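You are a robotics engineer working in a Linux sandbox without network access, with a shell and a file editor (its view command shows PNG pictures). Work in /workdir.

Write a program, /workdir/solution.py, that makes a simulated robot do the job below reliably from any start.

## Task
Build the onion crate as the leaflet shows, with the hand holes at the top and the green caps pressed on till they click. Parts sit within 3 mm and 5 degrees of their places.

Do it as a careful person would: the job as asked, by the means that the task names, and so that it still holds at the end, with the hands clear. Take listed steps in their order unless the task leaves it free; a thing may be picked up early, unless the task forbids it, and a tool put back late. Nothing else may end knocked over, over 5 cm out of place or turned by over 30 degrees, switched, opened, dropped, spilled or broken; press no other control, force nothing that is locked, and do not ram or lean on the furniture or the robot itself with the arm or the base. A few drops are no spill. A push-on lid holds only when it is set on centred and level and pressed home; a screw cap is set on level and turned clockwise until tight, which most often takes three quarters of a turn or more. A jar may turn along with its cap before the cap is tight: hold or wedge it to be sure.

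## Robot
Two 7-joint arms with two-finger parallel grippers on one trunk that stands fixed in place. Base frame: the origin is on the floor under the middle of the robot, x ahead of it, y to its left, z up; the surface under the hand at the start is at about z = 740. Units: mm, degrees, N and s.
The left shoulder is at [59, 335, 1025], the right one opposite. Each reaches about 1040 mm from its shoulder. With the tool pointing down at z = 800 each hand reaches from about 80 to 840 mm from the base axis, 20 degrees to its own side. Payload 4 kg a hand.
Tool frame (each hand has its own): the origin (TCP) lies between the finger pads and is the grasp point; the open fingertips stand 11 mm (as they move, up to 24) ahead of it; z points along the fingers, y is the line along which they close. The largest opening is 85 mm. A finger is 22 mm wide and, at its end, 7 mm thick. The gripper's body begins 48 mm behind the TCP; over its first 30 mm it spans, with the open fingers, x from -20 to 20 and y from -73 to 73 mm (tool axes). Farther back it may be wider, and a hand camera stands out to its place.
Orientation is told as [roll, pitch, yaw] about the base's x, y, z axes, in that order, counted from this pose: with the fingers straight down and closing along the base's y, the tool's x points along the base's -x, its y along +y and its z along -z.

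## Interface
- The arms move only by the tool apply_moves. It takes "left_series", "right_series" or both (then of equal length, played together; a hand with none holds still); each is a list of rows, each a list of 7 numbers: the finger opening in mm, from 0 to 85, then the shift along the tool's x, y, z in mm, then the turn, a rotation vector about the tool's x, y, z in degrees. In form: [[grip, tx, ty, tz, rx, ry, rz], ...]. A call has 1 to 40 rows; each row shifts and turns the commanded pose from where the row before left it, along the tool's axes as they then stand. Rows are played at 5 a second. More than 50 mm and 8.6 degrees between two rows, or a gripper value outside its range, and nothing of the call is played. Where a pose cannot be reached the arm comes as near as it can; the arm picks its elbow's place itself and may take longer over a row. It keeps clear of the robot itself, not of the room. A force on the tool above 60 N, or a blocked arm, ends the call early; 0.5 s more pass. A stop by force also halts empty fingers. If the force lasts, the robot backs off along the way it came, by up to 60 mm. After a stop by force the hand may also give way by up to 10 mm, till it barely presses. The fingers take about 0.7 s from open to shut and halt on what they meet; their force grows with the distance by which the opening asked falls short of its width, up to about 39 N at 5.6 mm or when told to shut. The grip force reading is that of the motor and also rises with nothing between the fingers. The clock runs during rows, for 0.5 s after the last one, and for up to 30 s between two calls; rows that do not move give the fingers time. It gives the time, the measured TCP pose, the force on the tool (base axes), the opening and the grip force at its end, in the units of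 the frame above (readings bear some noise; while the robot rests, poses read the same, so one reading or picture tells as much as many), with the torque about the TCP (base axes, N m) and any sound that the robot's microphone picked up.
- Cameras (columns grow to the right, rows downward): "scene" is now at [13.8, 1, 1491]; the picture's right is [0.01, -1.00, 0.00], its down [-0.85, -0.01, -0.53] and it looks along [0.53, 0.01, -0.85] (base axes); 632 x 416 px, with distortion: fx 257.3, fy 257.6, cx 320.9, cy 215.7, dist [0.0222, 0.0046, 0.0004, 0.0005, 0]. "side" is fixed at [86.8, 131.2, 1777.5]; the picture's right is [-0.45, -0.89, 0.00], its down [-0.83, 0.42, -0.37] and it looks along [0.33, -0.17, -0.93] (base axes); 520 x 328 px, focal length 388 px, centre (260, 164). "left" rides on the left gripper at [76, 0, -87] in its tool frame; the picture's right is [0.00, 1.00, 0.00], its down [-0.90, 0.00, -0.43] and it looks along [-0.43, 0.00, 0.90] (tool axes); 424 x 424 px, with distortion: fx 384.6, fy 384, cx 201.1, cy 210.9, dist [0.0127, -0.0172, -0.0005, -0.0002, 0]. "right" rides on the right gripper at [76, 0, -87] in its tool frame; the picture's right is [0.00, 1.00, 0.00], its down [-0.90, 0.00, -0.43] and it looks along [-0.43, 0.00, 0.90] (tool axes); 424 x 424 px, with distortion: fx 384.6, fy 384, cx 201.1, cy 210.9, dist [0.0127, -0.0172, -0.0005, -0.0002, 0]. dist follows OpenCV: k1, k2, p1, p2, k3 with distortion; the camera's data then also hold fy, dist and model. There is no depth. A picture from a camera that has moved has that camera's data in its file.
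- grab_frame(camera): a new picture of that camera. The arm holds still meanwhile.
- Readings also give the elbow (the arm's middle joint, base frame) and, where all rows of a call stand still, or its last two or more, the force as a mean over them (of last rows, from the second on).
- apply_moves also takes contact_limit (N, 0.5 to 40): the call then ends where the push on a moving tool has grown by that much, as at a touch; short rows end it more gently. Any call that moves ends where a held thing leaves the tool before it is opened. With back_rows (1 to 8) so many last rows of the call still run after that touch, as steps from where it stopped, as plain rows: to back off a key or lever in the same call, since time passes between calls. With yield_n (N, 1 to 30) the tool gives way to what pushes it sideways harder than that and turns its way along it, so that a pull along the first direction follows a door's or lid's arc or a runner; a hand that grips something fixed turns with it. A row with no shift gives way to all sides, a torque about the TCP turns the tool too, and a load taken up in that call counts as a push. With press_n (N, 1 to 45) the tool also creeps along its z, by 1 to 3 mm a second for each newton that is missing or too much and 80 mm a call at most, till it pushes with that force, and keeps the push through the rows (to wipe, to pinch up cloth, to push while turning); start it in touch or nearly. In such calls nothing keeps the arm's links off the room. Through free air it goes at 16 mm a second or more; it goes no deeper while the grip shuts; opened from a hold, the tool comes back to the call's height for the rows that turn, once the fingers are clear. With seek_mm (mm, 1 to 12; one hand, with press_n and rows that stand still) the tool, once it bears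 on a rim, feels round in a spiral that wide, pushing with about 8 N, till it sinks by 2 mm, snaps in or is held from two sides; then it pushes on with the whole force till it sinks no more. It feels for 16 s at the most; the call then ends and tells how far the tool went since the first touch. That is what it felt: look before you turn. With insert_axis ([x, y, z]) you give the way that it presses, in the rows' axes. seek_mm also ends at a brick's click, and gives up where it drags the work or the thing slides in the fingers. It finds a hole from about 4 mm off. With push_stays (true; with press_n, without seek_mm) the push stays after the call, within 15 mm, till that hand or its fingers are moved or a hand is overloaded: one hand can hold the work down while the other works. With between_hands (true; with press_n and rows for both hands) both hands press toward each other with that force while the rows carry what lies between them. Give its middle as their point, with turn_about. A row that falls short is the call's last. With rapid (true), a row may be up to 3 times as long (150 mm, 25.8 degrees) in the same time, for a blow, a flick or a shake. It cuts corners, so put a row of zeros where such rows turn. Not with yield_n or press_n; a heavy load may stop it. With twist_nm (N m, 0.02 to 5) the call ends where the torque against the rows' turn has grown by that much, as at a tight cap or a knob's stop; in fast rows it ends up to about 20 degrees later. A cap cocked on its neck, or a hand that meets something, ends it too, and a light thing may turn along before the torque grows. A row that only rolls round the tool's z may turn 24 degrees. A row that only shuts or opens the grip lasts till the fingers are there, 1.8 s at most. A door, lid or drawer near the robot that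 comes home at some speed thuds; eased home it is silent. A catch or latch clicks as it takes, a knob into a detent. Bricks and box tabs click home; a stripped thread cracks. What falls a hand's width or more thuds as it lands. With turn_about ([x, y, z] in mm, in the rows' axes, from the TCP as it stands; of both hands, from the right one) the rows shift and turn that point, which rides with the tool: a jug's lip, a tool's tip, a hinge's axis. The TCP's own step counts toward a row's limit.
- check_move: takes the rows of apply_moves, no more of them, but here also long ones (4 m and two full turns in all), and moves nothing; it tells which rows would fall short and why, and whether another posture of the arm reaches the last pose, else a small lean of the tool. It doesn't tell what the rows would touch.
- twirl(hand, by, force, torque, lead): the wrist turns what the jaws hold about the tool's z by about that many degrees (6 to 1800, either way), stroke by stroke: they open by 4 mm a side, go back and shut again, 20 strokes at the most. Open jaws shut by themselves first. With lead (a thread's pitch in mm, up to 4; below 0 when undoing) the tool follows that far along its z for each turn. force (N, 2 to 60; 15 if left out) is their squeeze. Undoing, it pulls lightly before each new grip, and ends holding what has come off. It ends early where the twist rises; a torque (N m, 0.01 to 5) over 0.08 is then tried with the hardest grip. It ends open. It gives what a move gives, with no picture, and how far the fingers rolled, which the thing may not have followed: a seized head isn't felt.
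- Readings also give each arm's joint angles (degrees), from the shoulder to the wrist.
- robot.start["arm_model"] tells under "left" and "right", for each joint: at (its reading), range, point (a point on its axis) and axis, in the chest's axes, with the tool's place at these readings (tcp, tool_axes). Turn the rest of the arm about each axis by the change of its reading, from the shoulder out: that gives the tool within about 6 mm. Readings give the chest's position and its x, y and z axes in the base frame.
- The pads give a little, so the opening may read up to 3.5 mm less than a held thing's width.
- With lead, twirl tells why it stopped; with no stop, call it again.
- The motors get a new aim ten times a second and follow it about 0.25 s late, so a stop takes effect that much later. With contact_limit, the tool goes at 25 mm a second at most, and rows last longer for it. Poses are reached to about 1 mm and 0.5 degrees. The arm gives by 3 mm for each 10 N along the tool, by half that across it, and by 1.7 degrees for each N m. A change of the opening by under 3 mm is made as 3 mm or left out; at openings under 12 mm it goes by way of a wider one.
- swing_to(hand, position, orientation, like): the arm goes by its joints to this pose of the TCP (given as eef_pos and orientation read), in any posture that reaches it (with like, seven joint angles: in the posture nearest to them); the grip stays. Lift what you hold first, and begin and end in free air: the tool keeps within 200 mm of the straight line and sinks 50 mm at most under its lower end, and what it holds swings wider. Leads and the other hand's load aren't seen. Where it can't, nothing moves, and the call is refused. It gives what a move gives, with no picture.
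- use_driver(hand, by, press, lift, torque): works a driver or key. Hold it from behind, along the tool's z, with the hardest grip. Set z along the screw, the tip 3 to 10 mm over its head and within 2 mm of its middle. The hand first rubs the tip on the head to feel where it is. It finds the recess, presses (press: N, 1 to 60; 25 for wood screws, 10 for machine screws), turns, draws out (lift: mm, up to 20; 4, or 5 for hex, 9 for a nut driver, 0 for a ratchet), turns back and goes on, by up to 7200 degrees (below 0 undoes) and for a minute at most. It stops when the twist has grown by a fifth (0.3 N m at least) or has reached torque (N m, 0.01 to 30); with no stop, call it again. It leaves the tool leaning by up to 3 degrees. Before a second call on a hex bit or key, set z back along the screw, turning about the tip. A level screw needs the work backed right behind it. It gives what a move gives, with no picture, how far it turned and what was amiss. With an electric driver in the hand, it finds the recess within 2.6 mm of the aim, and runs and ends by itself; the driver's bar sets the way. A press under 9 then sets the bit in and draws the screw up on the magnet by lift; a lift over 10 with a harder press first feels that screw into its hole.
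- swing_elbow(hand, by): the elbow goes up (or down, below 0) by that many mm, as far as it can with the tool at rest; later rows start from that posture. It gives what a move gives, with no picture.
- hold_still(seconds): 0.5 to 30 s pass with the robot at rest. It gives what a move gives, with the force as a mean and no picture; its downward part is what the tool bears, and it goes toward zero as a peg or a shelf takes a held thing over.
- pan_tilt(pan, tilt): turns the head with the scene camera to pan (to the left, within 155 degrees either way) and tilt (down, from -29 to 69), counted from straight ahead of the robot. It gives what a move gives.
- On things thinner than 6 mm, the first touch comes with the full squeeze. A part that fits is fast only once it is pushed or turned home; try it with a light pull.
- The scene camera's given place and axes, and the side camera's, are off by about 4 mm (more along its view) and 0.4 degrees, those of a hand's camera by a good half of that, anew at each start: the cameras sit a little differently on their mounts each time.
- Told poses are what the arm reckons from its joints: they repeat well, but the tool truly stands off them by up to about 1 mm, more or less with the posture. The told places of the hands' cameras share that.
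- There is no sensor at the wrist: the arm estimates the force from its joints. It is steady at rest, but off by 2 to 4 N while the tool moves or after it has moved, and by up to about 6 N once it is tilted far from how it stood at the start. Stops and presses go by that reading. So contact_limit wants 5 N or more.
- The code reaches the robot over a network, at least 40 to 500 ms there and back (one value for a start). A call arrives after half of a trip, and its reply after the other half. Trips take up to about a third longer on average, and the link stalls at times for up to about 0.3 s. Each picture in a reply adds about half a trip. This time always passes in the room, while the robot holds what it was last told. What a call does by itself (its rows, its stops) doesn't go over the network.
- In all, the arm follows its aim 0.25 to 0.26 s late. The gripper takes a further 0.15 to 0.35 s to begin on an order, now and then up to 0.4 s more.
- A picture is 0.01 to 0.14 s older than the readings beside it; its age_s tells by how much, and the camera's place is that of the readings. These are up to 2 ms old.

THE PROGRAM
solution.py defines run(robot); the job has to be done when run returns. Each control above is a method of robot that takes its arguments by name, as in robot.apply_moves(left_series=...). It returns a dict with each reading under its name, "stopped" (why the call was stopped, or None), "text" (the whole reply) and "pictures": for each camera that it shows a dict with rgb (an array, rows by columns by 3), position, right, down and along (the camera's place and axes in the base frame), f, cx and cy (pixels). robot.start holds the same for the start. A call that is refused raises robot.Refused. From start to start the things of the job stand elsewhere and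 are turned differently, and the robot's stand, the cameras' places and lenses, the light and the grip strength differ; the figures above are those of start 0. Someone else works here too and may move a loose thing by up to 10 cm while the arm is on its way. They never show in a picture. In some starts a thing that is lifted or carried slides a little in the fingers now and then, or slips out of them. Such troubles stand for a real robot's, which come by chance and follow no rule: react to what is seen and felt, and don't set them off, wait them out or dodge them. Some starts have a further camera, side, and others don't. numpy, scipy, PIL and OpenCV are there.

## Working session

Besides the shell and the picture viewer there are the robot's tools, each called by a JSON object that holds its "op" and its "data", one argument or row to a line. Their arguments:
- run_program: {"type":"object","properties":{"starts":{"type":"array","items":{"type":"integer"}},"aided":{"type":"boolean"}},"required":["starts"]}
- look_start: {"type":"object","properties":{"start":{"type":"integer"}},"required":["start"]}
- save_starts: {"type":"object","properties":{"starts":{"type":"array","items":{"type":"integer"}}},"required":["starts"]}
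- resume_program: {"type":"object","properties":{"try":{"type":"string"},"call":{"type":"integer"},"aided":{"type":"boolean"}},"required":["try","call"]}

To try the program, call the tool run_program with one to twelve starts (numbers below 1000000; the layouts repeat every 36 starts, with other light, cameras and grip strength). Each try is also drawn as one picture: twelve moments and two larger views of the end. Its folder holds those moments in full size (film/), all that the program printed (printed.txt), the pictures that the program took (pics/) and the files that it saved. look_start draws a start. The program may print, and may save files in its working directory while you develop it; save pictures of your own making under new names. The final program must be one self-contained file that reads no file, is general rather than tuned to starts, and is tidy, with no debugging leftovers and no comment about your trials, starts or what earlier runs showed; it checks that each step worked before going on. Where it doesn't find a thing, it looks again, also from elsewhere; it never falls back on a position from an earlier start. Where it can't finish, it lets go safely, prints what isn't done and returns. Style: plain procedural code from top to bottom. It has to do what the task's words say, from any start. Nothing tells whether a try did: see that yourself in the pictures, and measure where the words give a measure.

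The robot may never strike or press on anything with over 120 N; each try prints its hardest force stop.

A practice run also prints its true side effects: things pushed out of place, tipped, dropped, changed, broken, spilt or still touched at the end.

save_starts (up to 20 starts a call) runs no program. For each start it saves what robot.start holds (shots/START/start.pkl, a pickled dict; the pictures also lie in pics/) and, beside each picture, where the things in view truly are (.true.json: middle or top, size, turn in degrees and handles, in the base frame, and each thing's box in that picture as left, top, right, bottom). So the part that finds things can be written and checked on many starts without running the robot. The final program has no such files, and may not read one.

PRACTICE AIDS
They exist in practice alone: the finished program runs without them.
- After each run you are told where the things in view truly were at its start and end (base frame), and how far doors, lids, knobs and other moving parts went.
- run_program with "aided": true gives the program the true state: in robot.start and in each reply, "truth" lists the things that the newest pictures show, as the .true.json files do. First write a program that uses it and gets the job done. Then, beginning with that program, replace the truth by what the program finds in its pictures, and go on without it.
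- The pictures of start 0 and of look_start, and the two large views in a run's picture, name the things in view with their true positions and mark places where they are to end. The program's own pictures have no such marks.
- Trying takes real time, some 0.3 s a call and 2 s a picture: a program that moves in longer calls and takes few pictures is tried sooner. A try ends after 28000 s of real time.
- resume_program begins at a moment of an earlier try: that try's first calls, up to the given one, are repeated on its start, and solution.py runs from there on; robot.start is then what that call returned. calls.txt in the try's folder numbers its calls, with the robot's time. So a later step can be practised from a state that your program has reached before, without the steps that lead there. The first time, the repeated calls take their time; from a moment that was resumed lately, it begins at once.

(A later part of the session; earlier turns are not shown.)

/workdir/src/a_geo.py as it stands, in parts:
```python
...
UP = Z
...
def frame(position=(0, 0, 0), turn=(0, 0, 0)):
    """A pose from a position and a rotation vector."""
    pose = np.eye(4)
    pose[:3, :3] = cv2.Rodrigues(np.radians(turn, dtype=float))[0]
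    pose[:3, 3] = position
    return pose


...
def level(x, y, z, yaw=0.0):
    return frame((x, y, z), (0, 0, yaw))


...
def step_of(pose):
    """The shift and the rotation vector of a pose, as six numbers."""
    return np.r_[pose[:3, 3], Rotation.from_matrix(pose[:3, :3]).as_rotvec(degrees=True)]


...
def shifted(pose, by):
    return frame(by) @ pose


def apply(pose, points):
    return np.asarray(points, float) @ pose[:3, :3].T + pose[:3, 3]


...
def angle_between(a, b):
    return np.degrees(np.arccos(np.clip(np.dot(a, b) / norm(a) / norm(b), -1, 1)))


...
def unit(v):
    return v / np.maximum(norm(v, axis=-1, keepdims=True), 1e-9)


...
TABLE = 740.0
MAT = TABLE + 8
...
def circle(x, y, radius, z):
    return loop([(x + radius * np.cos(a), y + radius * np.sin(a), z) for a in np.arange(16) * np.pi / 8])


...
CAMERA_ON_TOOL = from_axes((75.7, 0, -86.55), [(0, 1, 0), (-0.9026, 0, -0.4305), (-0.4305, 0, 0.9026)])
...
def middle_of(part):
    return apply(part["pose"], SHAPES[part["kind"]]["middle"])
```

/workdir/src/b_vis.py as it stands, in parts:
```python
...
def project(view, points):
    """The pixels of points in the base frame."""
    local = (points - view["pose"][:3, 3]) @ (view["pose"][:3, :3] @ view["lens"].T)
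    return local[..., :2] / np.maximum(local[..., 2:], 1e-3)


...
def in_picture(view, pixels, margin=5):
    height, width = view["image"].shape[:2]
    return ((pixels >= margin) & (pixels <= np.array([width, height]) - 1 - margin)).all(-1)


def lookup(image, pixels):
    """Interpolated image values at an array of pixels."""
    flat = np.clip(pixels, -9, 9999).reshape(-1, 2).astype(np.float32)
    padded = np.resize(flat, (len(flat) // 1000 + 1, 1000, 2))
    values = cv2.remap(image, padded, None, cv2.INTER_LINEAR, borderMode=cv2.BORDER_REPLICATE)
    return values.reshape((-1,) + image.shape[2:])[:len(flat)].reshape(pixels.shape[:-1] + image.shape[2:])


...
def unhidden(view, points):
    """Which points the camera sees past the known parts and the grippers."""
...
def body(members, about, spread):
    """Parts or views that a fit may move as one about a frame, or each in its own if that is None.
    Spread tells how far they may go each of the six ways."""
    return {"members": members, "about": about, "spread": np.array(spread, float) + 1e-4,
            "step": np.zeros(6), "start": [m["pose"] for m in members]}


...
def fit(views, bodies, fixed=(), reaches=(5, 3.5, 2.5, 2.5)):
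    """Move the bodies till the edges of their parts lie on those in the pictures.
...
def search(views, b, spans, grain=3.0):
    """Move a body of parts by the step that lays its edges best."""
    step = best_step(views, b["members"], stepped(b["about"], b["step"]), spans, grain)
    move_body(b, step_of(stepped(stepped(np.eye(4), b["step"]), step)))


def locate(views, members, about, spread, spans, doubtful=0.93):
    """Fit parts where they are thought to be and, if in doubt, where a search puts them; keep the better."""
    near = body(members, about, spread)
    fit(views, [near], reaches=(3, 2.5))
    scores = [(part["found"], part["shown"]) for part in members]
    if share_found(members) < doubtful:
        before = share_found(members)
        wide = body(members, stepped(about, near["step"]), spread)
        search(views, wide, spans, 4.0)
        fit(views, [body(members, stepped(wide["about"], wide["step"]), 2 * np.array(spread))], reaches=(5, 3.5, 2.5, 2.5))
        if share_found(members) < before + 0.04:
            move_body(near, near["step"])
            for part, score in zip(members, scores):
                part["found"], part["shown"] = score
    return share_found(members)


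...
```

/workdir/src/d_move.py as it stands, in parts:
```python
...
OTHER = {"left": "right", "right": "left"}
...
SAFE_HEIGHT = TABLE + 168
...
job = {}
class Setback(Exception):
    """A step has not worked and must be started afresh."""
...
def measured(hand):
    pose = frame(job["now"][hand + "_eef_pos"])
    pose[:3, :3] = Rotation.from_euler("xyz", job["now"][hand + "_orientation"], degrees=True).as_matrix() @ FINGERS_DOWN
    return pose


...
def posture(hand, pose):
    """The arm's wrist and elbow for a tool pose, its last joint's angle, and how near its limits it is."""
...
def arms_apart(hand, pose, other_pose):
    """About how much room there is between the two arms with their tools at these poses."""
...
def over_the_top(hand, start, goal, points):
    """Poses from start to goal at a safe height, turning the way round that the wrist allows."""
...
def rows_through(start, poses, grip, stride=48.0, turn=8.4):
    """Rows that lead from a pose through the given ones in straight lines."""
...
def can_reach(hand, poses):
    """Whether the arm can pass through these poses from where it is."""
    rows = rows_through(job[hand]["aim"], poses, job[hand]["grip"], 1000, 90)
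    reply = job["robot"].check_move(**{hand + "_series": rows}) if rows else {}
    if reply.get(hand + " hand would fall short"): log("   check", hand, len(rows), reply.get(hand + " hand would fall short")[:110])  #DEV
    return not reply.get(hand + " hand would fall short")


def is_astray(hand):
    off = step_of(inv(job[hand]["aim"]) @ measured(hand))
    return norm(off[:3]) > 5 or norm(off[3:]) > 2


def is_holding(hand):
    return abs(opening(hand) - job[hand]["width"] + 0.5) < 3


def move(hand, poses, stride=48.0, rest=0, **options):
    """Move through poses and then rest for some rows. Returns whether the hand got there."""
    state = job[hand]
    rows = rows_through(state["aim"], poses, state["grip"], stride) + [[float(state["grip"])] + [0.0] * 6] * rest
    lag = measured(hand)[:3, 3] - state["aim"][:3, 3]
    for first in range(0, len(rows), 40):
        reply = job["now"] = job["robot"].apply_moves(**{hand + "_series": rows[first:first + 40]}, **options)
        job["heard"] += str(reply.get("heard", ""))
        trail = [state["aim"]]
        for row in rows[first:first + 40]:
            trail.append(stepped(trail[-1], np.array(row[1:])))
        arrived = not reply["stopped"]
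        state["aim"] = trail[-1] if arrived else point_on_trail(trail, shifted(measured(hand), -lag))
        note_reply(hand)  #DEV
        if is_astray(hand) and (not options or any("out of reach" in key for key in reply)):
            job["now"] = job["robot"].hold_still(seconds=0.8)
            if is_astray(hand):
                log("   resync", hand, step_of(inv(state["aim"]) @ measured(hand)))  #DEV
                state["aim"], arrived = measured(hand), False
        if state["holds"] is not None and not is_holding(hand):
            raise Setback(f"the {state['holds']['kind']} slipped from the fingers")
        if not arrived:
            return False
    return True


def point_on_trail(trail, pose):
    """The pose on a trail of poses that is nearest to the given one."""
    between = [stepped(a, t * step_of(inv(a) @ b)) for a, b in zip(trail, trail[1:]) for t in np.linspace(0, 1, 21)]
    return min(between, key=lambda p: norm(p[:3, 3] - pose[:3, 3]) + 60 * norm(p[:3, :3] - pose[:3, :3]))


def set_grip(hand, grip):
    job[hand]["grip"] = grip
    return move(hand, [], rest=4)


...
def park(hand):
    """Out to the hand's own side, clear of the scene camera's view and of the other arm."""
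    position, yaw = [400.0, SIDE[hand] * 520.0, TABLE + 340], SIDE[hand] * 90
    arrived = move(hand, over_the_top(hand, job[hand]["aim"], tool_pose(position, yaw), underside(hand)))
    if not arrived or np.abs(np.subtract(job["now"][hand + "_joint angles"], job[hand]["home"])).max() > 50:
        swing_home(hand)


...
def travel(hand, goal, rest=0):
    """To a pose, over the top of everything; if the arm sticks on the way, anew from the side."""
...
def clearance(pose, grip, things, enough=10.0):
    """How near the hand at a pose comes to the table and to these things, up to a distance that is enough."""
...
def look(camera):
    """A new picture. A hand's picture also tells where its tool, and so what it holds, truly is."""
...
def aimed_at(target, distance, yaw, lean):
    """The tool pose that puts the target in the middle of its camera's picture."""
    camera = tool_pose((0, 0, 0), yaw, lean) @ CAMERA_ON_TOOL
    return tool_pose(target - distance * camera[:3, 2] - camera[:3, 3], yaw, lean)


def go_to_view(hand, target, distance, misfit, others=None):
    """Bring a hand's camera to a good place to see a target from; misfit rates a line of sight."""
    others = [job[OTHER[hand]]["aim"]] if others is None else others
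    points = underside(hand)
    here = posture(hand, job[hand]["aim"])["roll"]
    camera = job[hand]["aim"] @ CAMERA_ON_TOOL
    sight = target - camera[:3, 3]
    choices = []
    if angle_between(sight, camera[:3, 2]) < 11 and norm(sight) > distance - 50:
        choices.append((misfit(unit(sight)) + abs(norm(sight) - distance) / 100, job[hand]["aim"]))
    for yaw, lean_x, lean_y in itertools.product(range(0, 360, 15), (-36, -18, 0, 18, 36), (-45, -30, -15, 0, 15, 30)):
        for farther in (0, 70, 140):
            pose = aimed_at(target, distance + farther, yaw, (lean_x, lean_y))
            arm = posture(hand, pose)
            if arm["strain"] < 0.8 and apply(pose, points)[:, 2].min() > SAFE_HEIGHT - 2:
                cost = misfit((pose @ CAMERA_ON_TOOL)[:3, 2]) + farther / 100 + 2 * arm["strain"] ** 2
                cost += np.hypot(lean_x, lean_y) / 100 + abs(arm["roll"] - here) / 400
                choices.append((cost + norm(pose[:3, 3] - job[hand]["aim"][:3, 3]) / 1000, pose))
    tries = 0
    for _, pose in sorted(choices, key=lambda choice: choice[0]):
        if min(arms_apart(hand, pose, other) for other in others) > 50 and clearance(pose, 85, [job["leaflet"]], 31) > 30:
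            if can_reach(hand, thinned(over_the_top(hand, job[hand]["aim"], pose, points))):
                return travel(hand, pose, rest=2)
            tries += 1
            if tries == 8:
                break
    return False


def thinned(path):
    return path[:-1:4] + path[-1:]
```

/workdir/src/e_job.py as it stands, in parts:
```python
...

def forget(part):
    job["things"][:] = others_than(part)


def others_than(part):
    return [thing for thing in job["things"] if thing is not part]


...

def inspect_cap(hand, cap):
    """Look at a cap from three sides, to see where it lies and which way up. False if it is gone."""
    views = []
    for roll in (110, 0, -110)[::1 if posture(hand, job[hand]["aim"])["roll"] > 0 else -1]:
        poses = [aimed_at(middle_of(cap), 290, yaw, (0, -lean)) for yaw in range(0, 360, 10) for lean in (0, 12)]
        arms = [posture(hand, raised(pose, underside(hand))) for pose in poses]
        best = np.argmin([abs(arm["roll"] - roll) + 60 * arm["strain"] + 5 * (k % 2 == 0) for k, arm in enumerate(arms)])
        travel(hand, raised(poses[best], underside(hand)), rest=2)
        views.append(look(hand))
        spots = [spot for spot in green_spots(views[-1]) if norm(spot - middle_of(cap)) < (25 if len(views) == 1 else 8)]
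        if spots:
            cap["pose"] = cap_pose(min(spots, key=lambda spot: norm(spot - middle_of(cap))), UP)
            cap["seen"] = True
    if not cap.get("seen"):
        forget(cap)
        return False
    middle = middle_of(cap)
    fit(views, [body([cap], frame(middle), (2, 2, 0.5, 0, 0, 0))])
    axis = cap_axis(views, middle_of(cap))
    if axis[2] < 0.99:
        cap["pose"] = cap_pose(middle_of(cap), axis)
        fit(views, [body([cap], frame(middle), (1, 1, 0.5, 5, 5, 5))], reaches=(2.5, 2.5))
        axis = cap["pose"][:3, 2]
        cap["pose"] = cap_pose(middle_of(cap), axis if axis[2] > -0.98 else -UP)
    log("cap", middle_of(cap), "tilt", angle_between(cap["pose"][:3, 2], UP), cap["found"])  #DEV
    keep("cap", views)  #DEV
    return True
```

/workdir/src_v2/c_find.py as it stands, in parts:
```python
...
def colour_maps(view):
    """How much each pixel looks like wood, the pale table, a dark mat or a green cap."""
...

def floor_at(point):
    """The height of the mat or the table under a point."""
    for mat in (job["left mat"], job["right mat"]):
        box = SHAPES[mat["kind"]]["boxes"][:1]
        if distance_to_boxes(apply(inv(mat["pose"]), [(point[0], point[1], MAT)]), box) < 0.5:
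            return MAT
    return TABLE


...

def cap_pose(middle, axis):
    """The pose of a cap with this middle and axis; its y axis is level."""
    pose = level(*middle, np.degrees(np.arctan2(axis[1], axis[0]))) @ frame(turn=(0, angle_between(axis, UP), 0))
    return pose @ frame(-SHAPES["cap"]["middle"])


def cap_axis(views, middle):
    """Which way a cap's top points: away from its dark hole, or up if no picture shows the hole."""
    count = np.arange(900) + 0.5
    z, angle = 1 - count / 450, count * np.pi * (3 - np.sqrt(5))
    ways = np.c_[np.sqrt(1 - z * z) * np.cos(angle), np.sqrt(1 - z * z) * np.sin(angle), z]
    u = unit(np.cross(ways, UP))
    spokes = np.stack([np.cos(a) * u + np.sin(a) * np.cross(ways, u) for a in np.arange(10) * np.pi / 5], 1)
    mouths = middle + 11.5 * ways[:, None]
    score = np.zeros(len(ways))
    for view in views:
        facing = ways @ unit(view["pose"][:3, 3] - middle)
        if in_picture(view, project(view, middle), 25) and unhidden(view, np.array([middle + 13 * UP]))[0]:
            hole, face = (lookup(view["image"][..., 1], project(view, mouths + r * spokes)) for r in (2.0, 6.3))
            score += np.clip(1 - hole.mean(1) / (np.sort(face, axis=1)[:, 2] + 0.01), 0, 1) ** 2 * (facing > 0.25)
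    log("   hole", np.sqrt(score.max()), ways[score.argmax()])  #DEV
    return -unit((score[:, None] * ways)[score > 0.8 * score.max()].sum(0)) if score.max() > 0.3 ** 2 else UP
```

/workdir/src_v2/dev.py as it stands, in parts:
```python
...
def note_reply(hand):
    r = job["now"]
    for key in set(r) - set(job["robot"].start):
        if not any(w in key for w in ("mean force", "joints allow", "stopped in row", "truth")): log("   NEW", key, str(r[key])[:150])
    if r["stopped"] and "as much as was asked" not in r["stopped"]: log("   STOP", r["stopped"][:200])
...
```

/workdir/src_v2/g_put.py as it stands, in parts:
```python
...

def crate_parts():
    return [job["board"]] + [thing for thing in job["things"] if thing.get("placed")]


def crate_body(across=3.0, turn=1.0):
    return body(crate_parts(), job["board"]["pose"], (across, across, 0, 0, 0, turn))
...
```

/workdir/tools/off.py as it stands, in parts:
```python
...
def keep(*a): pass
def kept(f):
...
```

```bash
cd /workdir; python3 - <<'E'
def sub(p, pairs):
    s=open(p).read()
    for a,b in pairs:
        if isinstance(a,tuple):
            i=s.index(a[0]); j=s.index(a[1],i) if a[1] else len(s); s=s[:i]+b+s[j:]
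        else:
            assert a in s,(p,a); s=s.replace(a,b)
    open(p,'w').write(s)
import inspect
open('/workdir/tools/sub.py','w').write('''def sub(p, pairs):
    p='/workdir/src/'+p; s=open(p).read()
    for a,b in pairs:
        if isinstance(a,tuple):
            i=s.index(a[0]); j=s.index(a[1],i) if a[1] else len(s); s=s[:i]+b+s[j:]
        else:
            assert a in s,(p,a); s=s.replace(a,b)
    open(p,'w').write(s)
''')
sub('src/d_move.py',[
(('def is_astray','def is_holding'),'''def is_astray(hand, distance, angle):
    off = step_of(inv(job[hand]["aim"]) @ measured(hand))
    return norm(off[:3]) > distance or norm(off[3:]) > angle


'''),
(('def move(hand','def set_grip'),'''def move(hand, poses, stride=48.0, rest=0, **options):
    """Move through poses and then rest for some rows. Returns whether the hand got there."""
    state = job[hand]
    rows = rows_through(state["aim"], poses, state["grip"], stride) + [[float(state["grip"])] + [0.0] * 6] * rest
    for first in range(0, len(rows), 40):
        trail = list(itertools.accumulate(np.array(rows[first:first + 40])[:, 1:], stepped, initial=state["aim"]))
        reply = job["now"] = job["robot"].apply_moves(**{hand + "_series": rows[first:first + 40]}, **options)
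        job["heard"] += str(reply.get("heard", ""))
        note_reply(hand)  #DEV
        arrived = not reply["stopped"] and not any("out of reach" in key for key in reply)
        touched = options and reply["stopped"] and "measured" not in reply["stopped"]
        state["aim"] = trail[-1] if arrived else point_on_line(trail, measured(hand)) if touched else measured(hand)
        if not options and is_astray(hand, 5, 2):
            job["now"] = job["robot"].hold_still(seconds=0.8)
            if is_astray(hand, 5, 2):
                log("   resync", hand, step_of(inv(state["aim"]) @ measured(hand)))  #DEV
                state["aim"], arrived = measured(hand), arrived and not is_astray(hand, 14, 5)
        if state["holds"] is not None and not is_holding(hand):
            raise Setback(f"the {state['holds']['kind']} slipped from the fingers")
        if not arrived:
            return False
    return True


def point_on_line(trail, pose):
    """The pose on the line of a straight trail that is nearest to the given one."""
    nearest = min(trail, key=lambda other: norm((other - pose)[:3, 3]))
    way = unit((trail[-1] - trail[0])[:3, 3])
    return shifted(nearest, way * (way @ (pose - nearest)[:3, 3]))


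'''),
(('    for yaw, lean_x, lean_y in itertools.product','def thinned'),'''    for yaw, lean_x, lean_y in itertools.product(range(0, 360, 15), (-36, -18, 0, 18, 36), (-45, -30, -15, 0, 15, 30)):
        nearest = aimed_at(target, distance, yaw, (lean_x, lean_y))
        sight = (nearest @ CAMERA_ON_TOOL)[:3, 2]
        cost = misfit(sight) + np.hypot(lean_x, lean_y) / 100
        for farther in (0, 70, 140):
            pose = shifted(nearest, -farther * sight)
            arm = posture(hand, pose)
            if arm["strain"] < 0.8 and apply(pose, points)[:, 2].min() > SAFE_HEIGHT - 2:
                effort = 2 * arm["strain"] ** 2 + abs(arm["roll"] - here) / 400 + norm((pose - job[hand]["aim"])[:3, 3]) / 1000
                choices.append((cost + farther / 100 + effort, pose))
    for last_try in (False, True):
        clear = (pose for _, pose in sorted(choices, key=lambda choice: choice[0])
                 if min(arms_apart(hand, pose, other) for other in others) > 50
                 and clearance(pose, 85, [job["leaflet"]], 31) > 30)
        for pose in itertools.islice(clear, 6):
            if can_reach(hand, thinned(over_the_top(hand, job[hand]["aim"], pose, points))):
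                return travel(hand, pose, rest=2)
        if not last_try:
            park(hand)
    return False


def views_round(target, distance, slant):
    """Pictures of a place from four sides, taken by the nearer hand at this slant from straight down."""
    hand = "left" if target[1] > 0 else "right"
    park(OTHER[hand])
    job[hand]["grip"] = 85
    ahead = np.degrees(np.arctan2(*(target - job[hand]["shoulder"])[1::-1]))
    views = []
    for side in (45, 135, 225, 315)[::1 if posture(hand, job[hand]["aim"])["roll"] < 0 else -1]:
        wanted = (level(0, 0, 0, ahead + side) @ frame(turn=(0, -slant, 0)))[:3, :3] @ -UP

        def misfit(sight):
            eye = {"pose": frame(target - distance * sight), "hands": [], "parts": crate_parts() + [job["leaflet"]]}
            off = angle_between(sight, wanted)
            return (off / 20) ** 2 + (4 if off > 60 or not unhidden(eye, target[None])[0] else 0)

        if go_to_view(hand, target, distance, misfit):
            views.append(look(hand))
            log("   view", hand, side, int(angle_between(views[-1]["pose"][:3, 2], wanted)), int(posture(hand, job[hand]["aim"])["roll"]))  #DEV
    return views


'''),
])
sub('src/c_find.py',[
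(('def floor_at','def cap_pose'),'''def greenness(view):
    return np.clip(colour_maps(view)["green"] / 0.12, 0, 1).astype(np.float32)


def green_spots(view):
    """About where the caps lie that a picture shows."""
    grid = np.moveaxis(np.mgrid[120:950:2.5, -700:700:2.5, MAT + 11:MAT + 12][..., 0], 0, -1)
    pixels = project(view, grid)
    green = cv2.GaussianBlur(lookup(greenness(view), pixels) * in_picture(view, pixels, 1), (0, 0), 2.6)
    spots = []
    for spot in grid[(green > 0.42) & (green == cv2.dilate(green, np.ones((11, 11))))]:
        x, y, _ = apply(inv(job["leaflet"]["pose"]), spot)
        if (x < 0 or abs(y) > 330) and all(norm(spot - other) > 15 for other in spots):
            spots.append(spot)
    return spots


def greenest_point(views, near, others):
    """The middle of a cap about this point, at any height, that isn't one of the others; or None."""
    grid = np.mgrid[-70:71:2.5, -70:71:2.5, TABLE + 11.5:TABLE + 150:2.5].reshape(3, -1).T + near * (1, 1, 0)
    for other in others:
        grid = grid[norm(grid - other, axis=1) > 20]
    score = np.zeros(len(grid))
    for view in views:
        radius = 12 * view["lens"][0, 0] / norm(near - view["pose"][:3, 3])
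        pixels = project(view, grid)
        score += lookup(cv2.GaussianBlur(greenness(view), (0, 0), 0.55 * radius), pixels) * in_picture(view, pixels)
    best = np.argmax(score - norm(grid - near, axis=1) / 120)
    log("   green", grid[best] - near, score[best])  #DEV
    return grid[best] if score[best] > 1.1 else None


'''),
(('    score = np.zeros(len(ways))',None),'''    score = np.zeros(len(ways))
    for view in views:
        sight = unit(view["pose"][:3, 3] - middle)
        inside, round_it = (project(view, mouths + radius * spokes) for radius in (2.0, 6.3))
        hole, face = (lookup(view["image"][..., 1], pixels) for pixels in (inside, round_it))
        darkness = np.clip(1 - hole.mean(1) / (np.sort(face, axis=1)[:, 2] + 0.01), 0, 1)
        in_sight = (ways @ sight > 0.3) & unhidden(view, mouths[:, 0]) & (lookup(greenness(view), round_it).mean(1) > 0.7)
        score += darkness ** 2 * in_sight
    log("   hole", np.sqrt(score.max()), ways[score.argmax()])  #DEV
    return -unit((score[:, None] * ways)[score > 0.8 * score.max()].sum(0)) if score.max() > 0.42 ** 2 else UP


'''),
])
sub('src/e_job.py',[
('''def forget(part):''','''def crate_parts():
    return [job["board"]] + [thing for thing in job["things"] if thing.get("placed")]


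def forget(part):'''),
(('def inspect_cap',None),'''def inspect_cap(cap):
    """Look at a cap from all round, to see where it lies and which way up. It is forgotten if it is gone."""
    views = views_round(middle_of(cap), 300, 42)
    others = [middle_of(thing) for thing in others_than(cap) if thing["kind"] == "cap"]
    middle = greenest_point(views, middle_of(cap), others)
    keep("cap", views)  #DEV
    if middle is None:
        return forget(cap)
    cap.update(pose=cap_pose(middle, UP), seen=True)
    fit(views, [body([cap], frame(middle), (2, 2, 1.5, 0, 0, 0))], reaches=(3.5, 2.5, 2.5))
    axis = cap_axis(views, middle_of(cap))
    if axis[2] < 0.99:
        cap["pose"] = cap_pose(middle_of(cap), axis)
        fit(views, [body([cap], frame(middle), (1, 1, 1, 5, 5, 5))], reaches=(2.5, 2.5))
        axis = cap["pose"][:3, 2]
        cap["pose"] = cap_pose(middle_of(cap), axis if axis[2] > -0.98 else -UP)
    log("cap", middle_of(cap), "tilt", angle_between(cap["pose"][:3, 2], UP), cap["pose"][:3, 2], cap["found"])  #DEV


'''),
])
E
cat > tools/t_cap.py <<'E'
exec(open('/workdir/tools/off.py').read())
ims=[]
def log(*a): out.append(a)
for f in sorted(sum((glob.glob(a) for a in sys.argv[1:]),[])):
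    vs=kept(f); P=vs[0]['parts']; job['things']=P; out=[]
    c=vs[0]['pose']; caps=[p for p in P if p['kind']=='cap' and not p.get('placed')]
    cap=min(caps,key=lambda p:angle_between(middle_of(p)-c[:3,3],c[:3,2])); old=cap['pose']; m0=middle_of(cap)
    views_round=lambda *a: vs
    inspect_cap(cap)
    print(f[5:],'green %.2f'%out[0][2],'hole %.2f'%out[1][1] if len(out)>1 else '',middle_of(cap),middle_of(cap)-m0,'tilt %d (was %d)'%(angle_between(cap['pose'][:3,2],UP),angle_between(old[:3,2],UP)),'f %.2f'%cap.get('found',0))
E
python3 tools/t_cap.py 'runs/01[124]_*/k???_cap.pkl'
```

```text
Traceback (most recent call last):
  File "/workdir/tools/t_cap.py", line 7, in <module>
    cap=min(caps,key=lambda p:angle_between(middle_of(p)-c[:3,3],c[:3,2])); old=cap['pose']; m0=middle_of(cap)
ValueError: min() iterable argument is empty
```

```bash
cd /workdir; python3 tools/t_cap.py 'runs/014_*/k???_cap.pkl'
```

```text
014_start0/k086_cap.pkl green 2.41 hole 0.13 [ 388.48 -349.52  758.89] [-0.18 -0.01 -0.48] tilt 0 (was 0) f 0.92
014_start0/k091_cap.pkl green 2.41 hole 0.12 [ 329.14 -288.94  758.89] [-0.01  0.02 -0.37] tilt 0 (was 0) f 0.78
014_start0/k097_cap.pkl green 2.48 hole 0.11 [ 486.08 -216.86  759.06] [ 0.41 -0.86 -0.34] tilt 0 (was 75) f 0.70
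014_start0/k099_cap.pkl green 2.49 hole 0.65 [ 547.13 -353.06  759.86] [-0.02  0.12  0.15] tilt 111 (was 112) f 0.76
014_start0/k101_cap.pkl green 2.41 hole 0.02 [ 488.48 -361.83  759.28] [ 0.06  0.06 -0.19] tilt 0 (was 0) f 0.94
014_start0/k107_cap.pkl green 2.36 hole 0.14 [ 380.32 -131.07  759.2 ] [ 0.04 -0.03 -0.26] tilt 0 (was 0) f 0.68
014_start10/k073_cap.pkl green 2.45 hole 0.19 [ 428.8  -375.43  758.72] [ 0.26  0.05 -0.52] tilt 0 (was 0) f 0.79
014_start10/k079_cap.pkl green 2.39 hole 0.09 [ 495.72 -351.97  759.55] [ 0.04 -0.02 -0.02] tilt 0 (was 0) f 0.90
014_start10/k085_cap.pkl green 2.49 hole 0.10 [ 434.71 -276.7   758.92] [ 0.05 -0.   -0.43] tilt 0 (was 0) f 0.79
014_start10/k090_cap.pkl green 2.39 hole 0.13 [ 509.51 -174.09  758.85] [-1.64 -5.62  7.38] tilt 0 (was 160) f 0.76
014_start2/k076_cap.pkl green 2.45 hole 0.05 [ 428.39 -356.49  759.16] [-0.03 -0.   -0.16] tilt 0 (was 0) f 0.89
014_start2/k082_cap.pkl green 2.39 hole 0.07 [ 550.39 -190.99  760.26] [0.06 0.06 0.49] tilt 0 (was 0) f 0.71
014_start2/k087_cap.pkl green 2.42 hole 0.07 [ 598.66 -408.4   759.91] [0.06 0.01 0.24] tilt 0 (was 0) f 0.86
014_start2/k093_cap.pkl green 2.42 hole 0.12 [ 552.52 -316.99  760.18] [0.01 0.05 0.4 ] tilt 0 (was 0) f 0.86
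014_start3/k078_cap.pkl green 2.43 hole 0.15 [ 403.49 -345.79  760.42] [-0.29  0.12  0.73] tilt 0 (was 0) f 0.72
014_start3/k084_cap.pkl green 2.44 hole 0.13 [ 332.65 -280.86  759.94] [-0.07 -0.11  0.28] tilt 0 (was 0) f 0.72
014_start3/k090_cap.pkl green 2.39 hole 0.08 [ 337.64 -140.1   758.91] [-0.28 -0.13 -0.43] tilt 0 (was 0) f 0.62
014_start3/k096_cap.pkl green 2.47 hole 0.92 [388.86 -16.52 752.64] [ 0.46 -0.71  0.8 ] tilt 105 (was 112) f 0.68
014_start3/k098_cap.pkl green 2.52 hole 0.14 [410.06 -99.19 759.22] [ 1.12 -4.12 -0.29] tilt 0 (was 104) f 0.50
014_start3/k100_cap.pkl green 2.44 hole 0.13 [ 514.26 -106.23  759.92] [ 1.23 -0.57  0.25] tilt 0 (was 78) f 0.74
014_start3/k102_cap.pkl green 2.53 hole 0.74 [ 418.11 -107.65  756.55] [ 2.75  0.28 -3.22] tilt 112 (was 114) f 0.50
014_start3/k104_cap.pkl green 2.41 hole 0.14 [ 500.17 -317.69  759.71] [ 0.3  -0.67  0.03] tilt 0 (was 79) f 0.86
014_start3/k106_cap.pkl green 2.49 hole 0.69 [ 513.41 -118.11  760.64] [-0.41 -3.58  1.53] tilt 109 (was 116) f 0.75
014_start3/k108_cap.pkl green 2.52 hole 0.28 [ 408.18 -101.58  759.16] [ 1.93  0.18 -0.56] tilt 0 (was 113) f 0.51
014_start3/k110_cap.pkl green 2.40 hole 0.03 [ 502.02 -319.24  759.8 ] [-0.79  0.3   0.3 ] tilt 0 (was 82) f 0.84
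014_start3/k113_cap.pkl green 2.47 hole 0.77 [ 519.44 -104.19  759.95] [ 0.75 -3.21  0.4 ] tilt 104 (was 108) f 0.62
014_start5/k078_cap.pkl green 2.43 hole 0.08 [ 290.35 -334.02  758.66] [ 0.09  0.1  -0.67] tilt 0 (was 0) f 0.87
014_start5/k081_cap.pkl green 2.42 hole 0.16 [ 275.15 -255.34  759.42] [ 0.   -0.01 -0.09] tilt 0 (was 0) f 0.78
014_start5/k089_cap.pkl green 2.41 hole 0.01 [ 293.5  -186.86  759.16] [ 0.02  0.01 -0.21] tilt 0 (was 0) f 0.70
014_start5/k097_cap.pkl green 2.43 hole 0.17 [ 283.84 -124.35  758.3 ] [ 0.06  0.61 -1.12] tilt 0 (was 0) f 0.75
014_start5/k103_cap.pkl green 2.41 hole 0.07 [ 339.79 -306.32  759.29] [ 0.06 -0.03 -0.16] tilt 0 (was 0) f 0.91
014_start5/k109_cap.pkl green 2.47 hole 0.71 [ 524.46 -208.37  759.89] [-0.05 -0.    0.11] tilt 85 (was 85) f 0.76
014_start5/k111_cap.pkl green 2.46 hole 0.65 [ 511.55 -274.5   759.39] [-0.02 -0.02 -0.11] tilt 112 (was 113) f 0.74
014_start5/k113_cap.pkl green 2.46 hole 0.33 [ 514.2  -224.76  759.73] [ 0.64  0.53 -0.06] tilt 0 (was 102) f 0.78
014_start8/k077_cap.pkl green 2.47 hole 0.11 [ 405.4  -341.12  759.39] [ 0.02 -0.01 -0.14] tilt 0 (was 0) f 0.75
014_start8/k082_cap.pkl green 2.46 hole 0.14 [ 353.41 -313.73  760.14] [-0.01  0.01  0.4 ] tilt 0 (was 0) f 0.79
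014_start8/k088_cap.pkl green 2.45 hole 0.06 [ 383.32 -201.08  759.31] [-0.02  0.01 -0.2 ] tilt 0 (was 0) f 0.83
014_start8/k094_cap.pkl green 2.47 hole 0.09 [ 495.57 -134.03  758.82] [ 0.01  0.   -0.56] tilt 0 (was 0) f 0.82
014_start9/k082_cap.pkl green 2.43 hole 0.07 [ 345.41 -295.69  758.99] [-0.01 -0.03 -0.39] tilt 0 (was 0) f 0.84
014_start9/k090_cap.pkl green 2.43 hole 0.06 [ 342.28 -244.54  759.25] [ 0.04 -0.04 -0.21] tilt 0 (was 0) f 0.93
014_start9/k097_cap.pkl green 2.43 hole 0.00 [336.24 -95.76 758.05] [ 0.1   0.29 -1.4 ] tilt 0 (was 0) f 0.72
014_start9/k102_cap.pkl green 2.44 hole 0.15 [292.98 -50.06 759.54] [ 0.07 -0.2   0.05] tilt 0 (was 0) f 0.69
014_start9/k105_cap.pkl green 2.43 hole 0.05 [337.15 -81.16 759.11] [-0.09 -0.14 -0.38] tilt 0 (was 0) f 0.77
```

```bash
cd /workdir; cat tools/capcrops.py; python3 tools/capcrops.py runs/014_start0/k097_cap.pkl runs/014_start3/k{098,100,102,104,106,108,110}_cap.pkl runs/014_start5/k113_cap.pkl
```

```text
exec(open('/workdir/tools/off.py').read())
def cap_of(views):
    c=[p for p in views[0]['parts'] if p['kind']=='cap' and not p.get('placed')]
    return min(c,key=lambda p:sum(norm(project(v,middle_of(p))-v['centre']) for v in views))
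if __name__=='__main__':
  ims=[]
  for f in sys.argv[1:]:
    vs=kept(f); cap=cap_of(vs)
    for v in vs:
        u=project(v,middle_of(cap)); im=cv2.getRectSubPix((v['image'][:,:,::-1]**0.7*255).astype(np.uint8),(56,56),tuple(map(float,u)))
        im=cv2.resize(im[::-1,::-1],None,fx=3.5,fy=3.5,interpolation=cv2.INTER_CUBIC); cv2.putText(im,f.split('/')[-2][2:]+f.split('/')[-1][:4],(3,12),0,0.4,(0,255,255),1); ims.append(im)
  sheet(ims,9)/workdir/tools/capcrops.py:10: RuntimeWarning: invalid value encountered in power
  u=project(v,middle_of(cap)); im=cv2.getRectSubPix((v['image'][:,:,::-1]**0.7*255).astype(np.uint8),(56,56),tuple(map(float,u)))
/workdir/tools/capcrops.py:10: RuntimeWarning: invalid value encountered in cast
  u=project(v,middle_of(cap)); im=cv2.getRectSubPix((v['image'][:,:,::-1]**0.7*255).astype(np.uint8),(56,56),tuple(map(float,u)))
```

View /workdir/view/a.png

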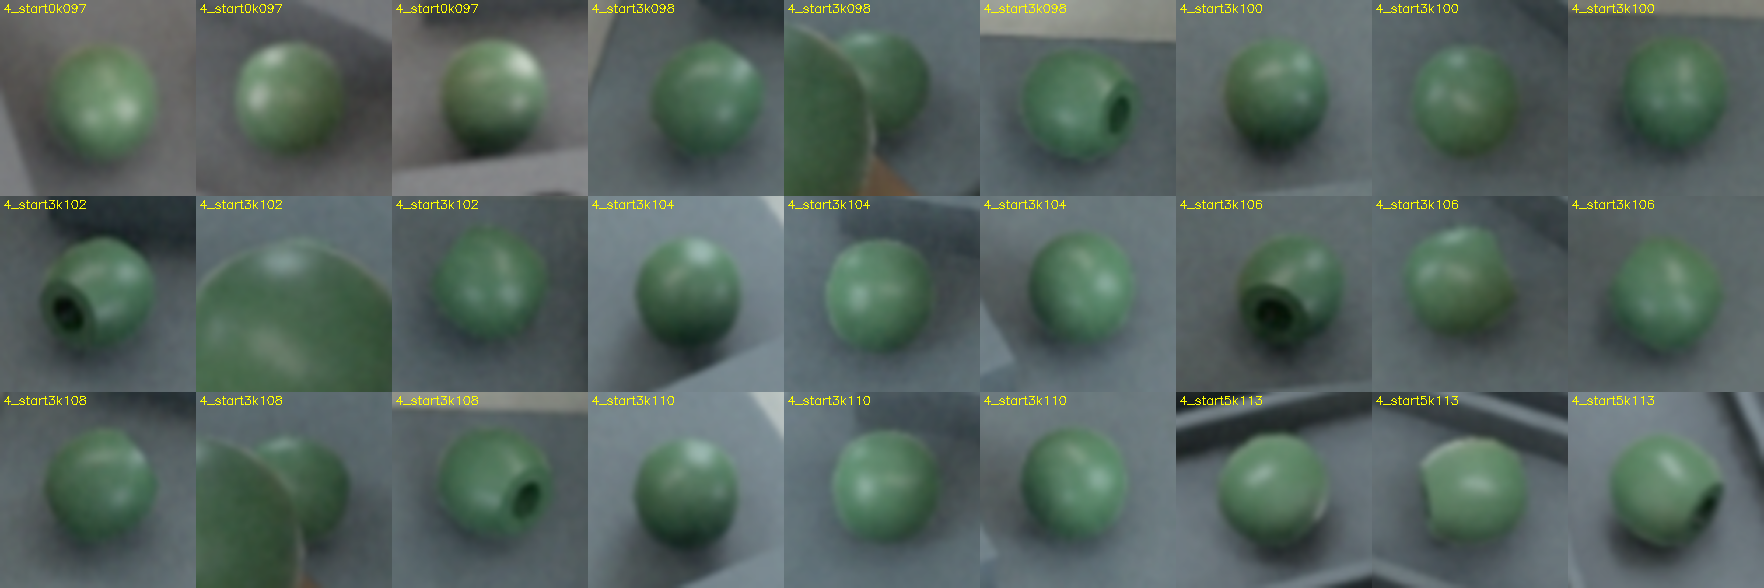

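```bash
cd /workdir; python3 - <<'E'
exec(open('tools/sub.py').read())
sub('e_job.py',[('''    fit(views, [body([cap], frame(middle), (2, 2, 1.5, 0, 0, 0))], reaches=(3.5, 2.5, 2.5))
''','''    locate(views, [cap], frame(middle), (2, 2, 1.5, 0, 0, 0), (6, 6, 6, 0, 0, 0), 0.85)
    middle = middle_of(cap)
'''),('axis = cap_axis(views, middle_of(cap))','axis = cap_axis(views, middle)'),('''cap["pose"] = cap_pose(middle_of(cap), axis)
''','''cap["pose"] = cap_pose(middle, axis)
''')])
sub('b_vis.py',[('search(views, wide, spans, 4.0)','search(views, wide, spans, 2.0)'),('''2 * np.array(spread))], reaches=(5, 3.5, 2.5, 2.5))''','''2 * np.array(spread))], reaches=(4, 3, 2.5))''')])
sub('c_find.py',[('''        score += lookup(cv2.GaussianBlur(greenness(view), (0, 0), 0.55 * radius), pixels) * in_picture(view, pixels)
''','''        green = greenness(view)
        for other in others:
            size = 14 * view["lens"][0, 0] / norm(other - view["pose"][:3, 3])
            cv2.circle(green, np.clip(project(view, other), -999, 999).astype(int), int(size), 0, -1)
        score += lookup(cv2.GaussianBlur(green, (0, 0), 0.55 * radius), pixels) * in_picture(view, pixels)
''')])
E
python3 tools/t_cap.py 'runs/014_start[35]/k???_cap.pkl' 'runs/014_start10/k???_cap.pkl'
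```

```text
014_start10/k073_cap.pkl green 2.45 hole 0.19 [ 428.81 -375.43  758.73] [ 0.26  0.05 -0.52] tilt 0 (was 0) f 0.79
014_start10/k079_cap.pkl green 2.39 hole 0.09 [ 495.73 -351.96  759.54] [ 0.05 -0.02 -0.03] tilt 0 (was 0) f 0.89
014_start10/k085_cap.pkl green 2.49 hole 0.10 [ 434.72 -276.68  758.92] [ 0.05  0.01 -0.42] tilt 0 (was 0) f 0.78
014_start10/k090_cap.pkl green 2.39 hole 0.14 [ 509.52 -174.18  758.91] [-1.63 -5.71  7.44] tilt 0 (was 160) f 0.73
014_start3/k078_cap.pkl green 2.43 hole 0.15 [ 403.54 -345.81  760.38] [-0.24  0.1   0.7 ] tilt 0 (was 0) f 0.76
014_start3/k084_cap.pkl green 2.44 hole 0.14 [ 332.48 -280.86  760.65] [-0.24 -0.11  1.  ] tilt 0 (was 0) f 0.81
014_start3/k090_cap.pkl green 2.39 hole 0.08 [ 337.67 -140.08  758.93] [-0.26 -0.11 -0.41] tilt 0 (was 0) f 0.62
014_start3/k096_cap.pkl green 2.47 hole 0.90 [388.88 -16.54 752.6 ] [ 0.49 -0.73  0.76] tilt 105 (was 112) f 0.68
014_start3/k098_cap.pkl green 1.97 hole 0.50 [407.66 -99.26 761.49] [-1.27 -4.18  1.98] tilt 115 (was 104) f 0.60
014_start3/k100_cap.pkl green 2.44 hole 0.13 [ 514.24 -106.24  759.85] [ 1.21 -0.58  0.18] tilt 0 (was 78) f 0.75
014_start3/k102_cap.pkl green 1.63 hole 0.75 [ 414.93 -108.33  760.62] [-0.43 -0.41  0.85] tilt 107 (was 114) f 0.80
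014_start3/k104_cap.pkl green 2.41 hole 0.15 [ 500.17 -317.68  759.71] [ 0.29 -0.67  0.03] tilt 0 (was 79) f 0.85
014_start3/k106_cap.pkl green 2.49 hole 0.68 [ 513.48 -118.08  760.8 ] [-0.34 -3.56  1.7 ] tilt 108 (was 116) f 0.72
014_start3/k108_cap.pkl green 1.89 hole 0.55 [ 406.09 -101.72  760.03] [-0.15  0.04  0.31] tilt 112 (was 113) f 0.69
014_start3/k110_cap.pkl green 2.40 hole 0.03 [ 502.09 -319.32  759.68] [-0.72  0.22  0.18] tilt 0 (was 82) f 0.85
014_start3/k113_cap.pkl green 2.47 hole 0.75 [ 518.65 -104.33  758.38] [-0.05 -3.35 -1.16] tilt 111 (was 108) f 0.67
014_start5/k078_cap.pkl green 2.43 hole 0.08 [ 290.35 -334.02  758.66] [ 0.09  0.1  -0.67] tilt 0 (was 0) f 0.88
014_start5/k081_cap.pkl green 2.42 hole 0.17 [ 275.11 -255.33  759.36] [-0.03 -0.   -0.15] tilt 0 (was 0) f 0.79
014_start5/k089_cap.pkl green 2.41 hole 0.00 [ 293.5  -186.87  759.16] [ 0.02 -0.   -0.21] tilt 0 (was 0) f 0.71
014_start5/k097_cap.pkl green 2.43 hole 0.11 [ 283.83 -124.58  758.51] [ 0.06  0.38 -0.91] tilt 0 (was 0) f 0.73
014_start5/k103_cap.pkl green 2.41 hole 0.06 [ 339.78 -306.31  759.32] [ 0.05 -0.02 -0.13] tilt 0 (was 0) f 0.91
014_start5/k109_cap.pkl green 2.47 hole 0.69 [ 524.45 -208.37  759.86] [-0.06 -0.01  0.08] tilt 85 (was 85) f 0.76
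014_start5/k111_cap.pkl green 2.46 hole 0.65 [ 511.56 -274.51  759.4 ] [-0.01 -0.03 -0.1 ] tilt 112 (was 113) f 0.73
014_start5/k113_cap.pkl green 2.46 hole 0.34 [ 514.2  -224.77  759.72] [ 0.63  0.51 -0.07] tilt 0 (was 102) f 0.78
```

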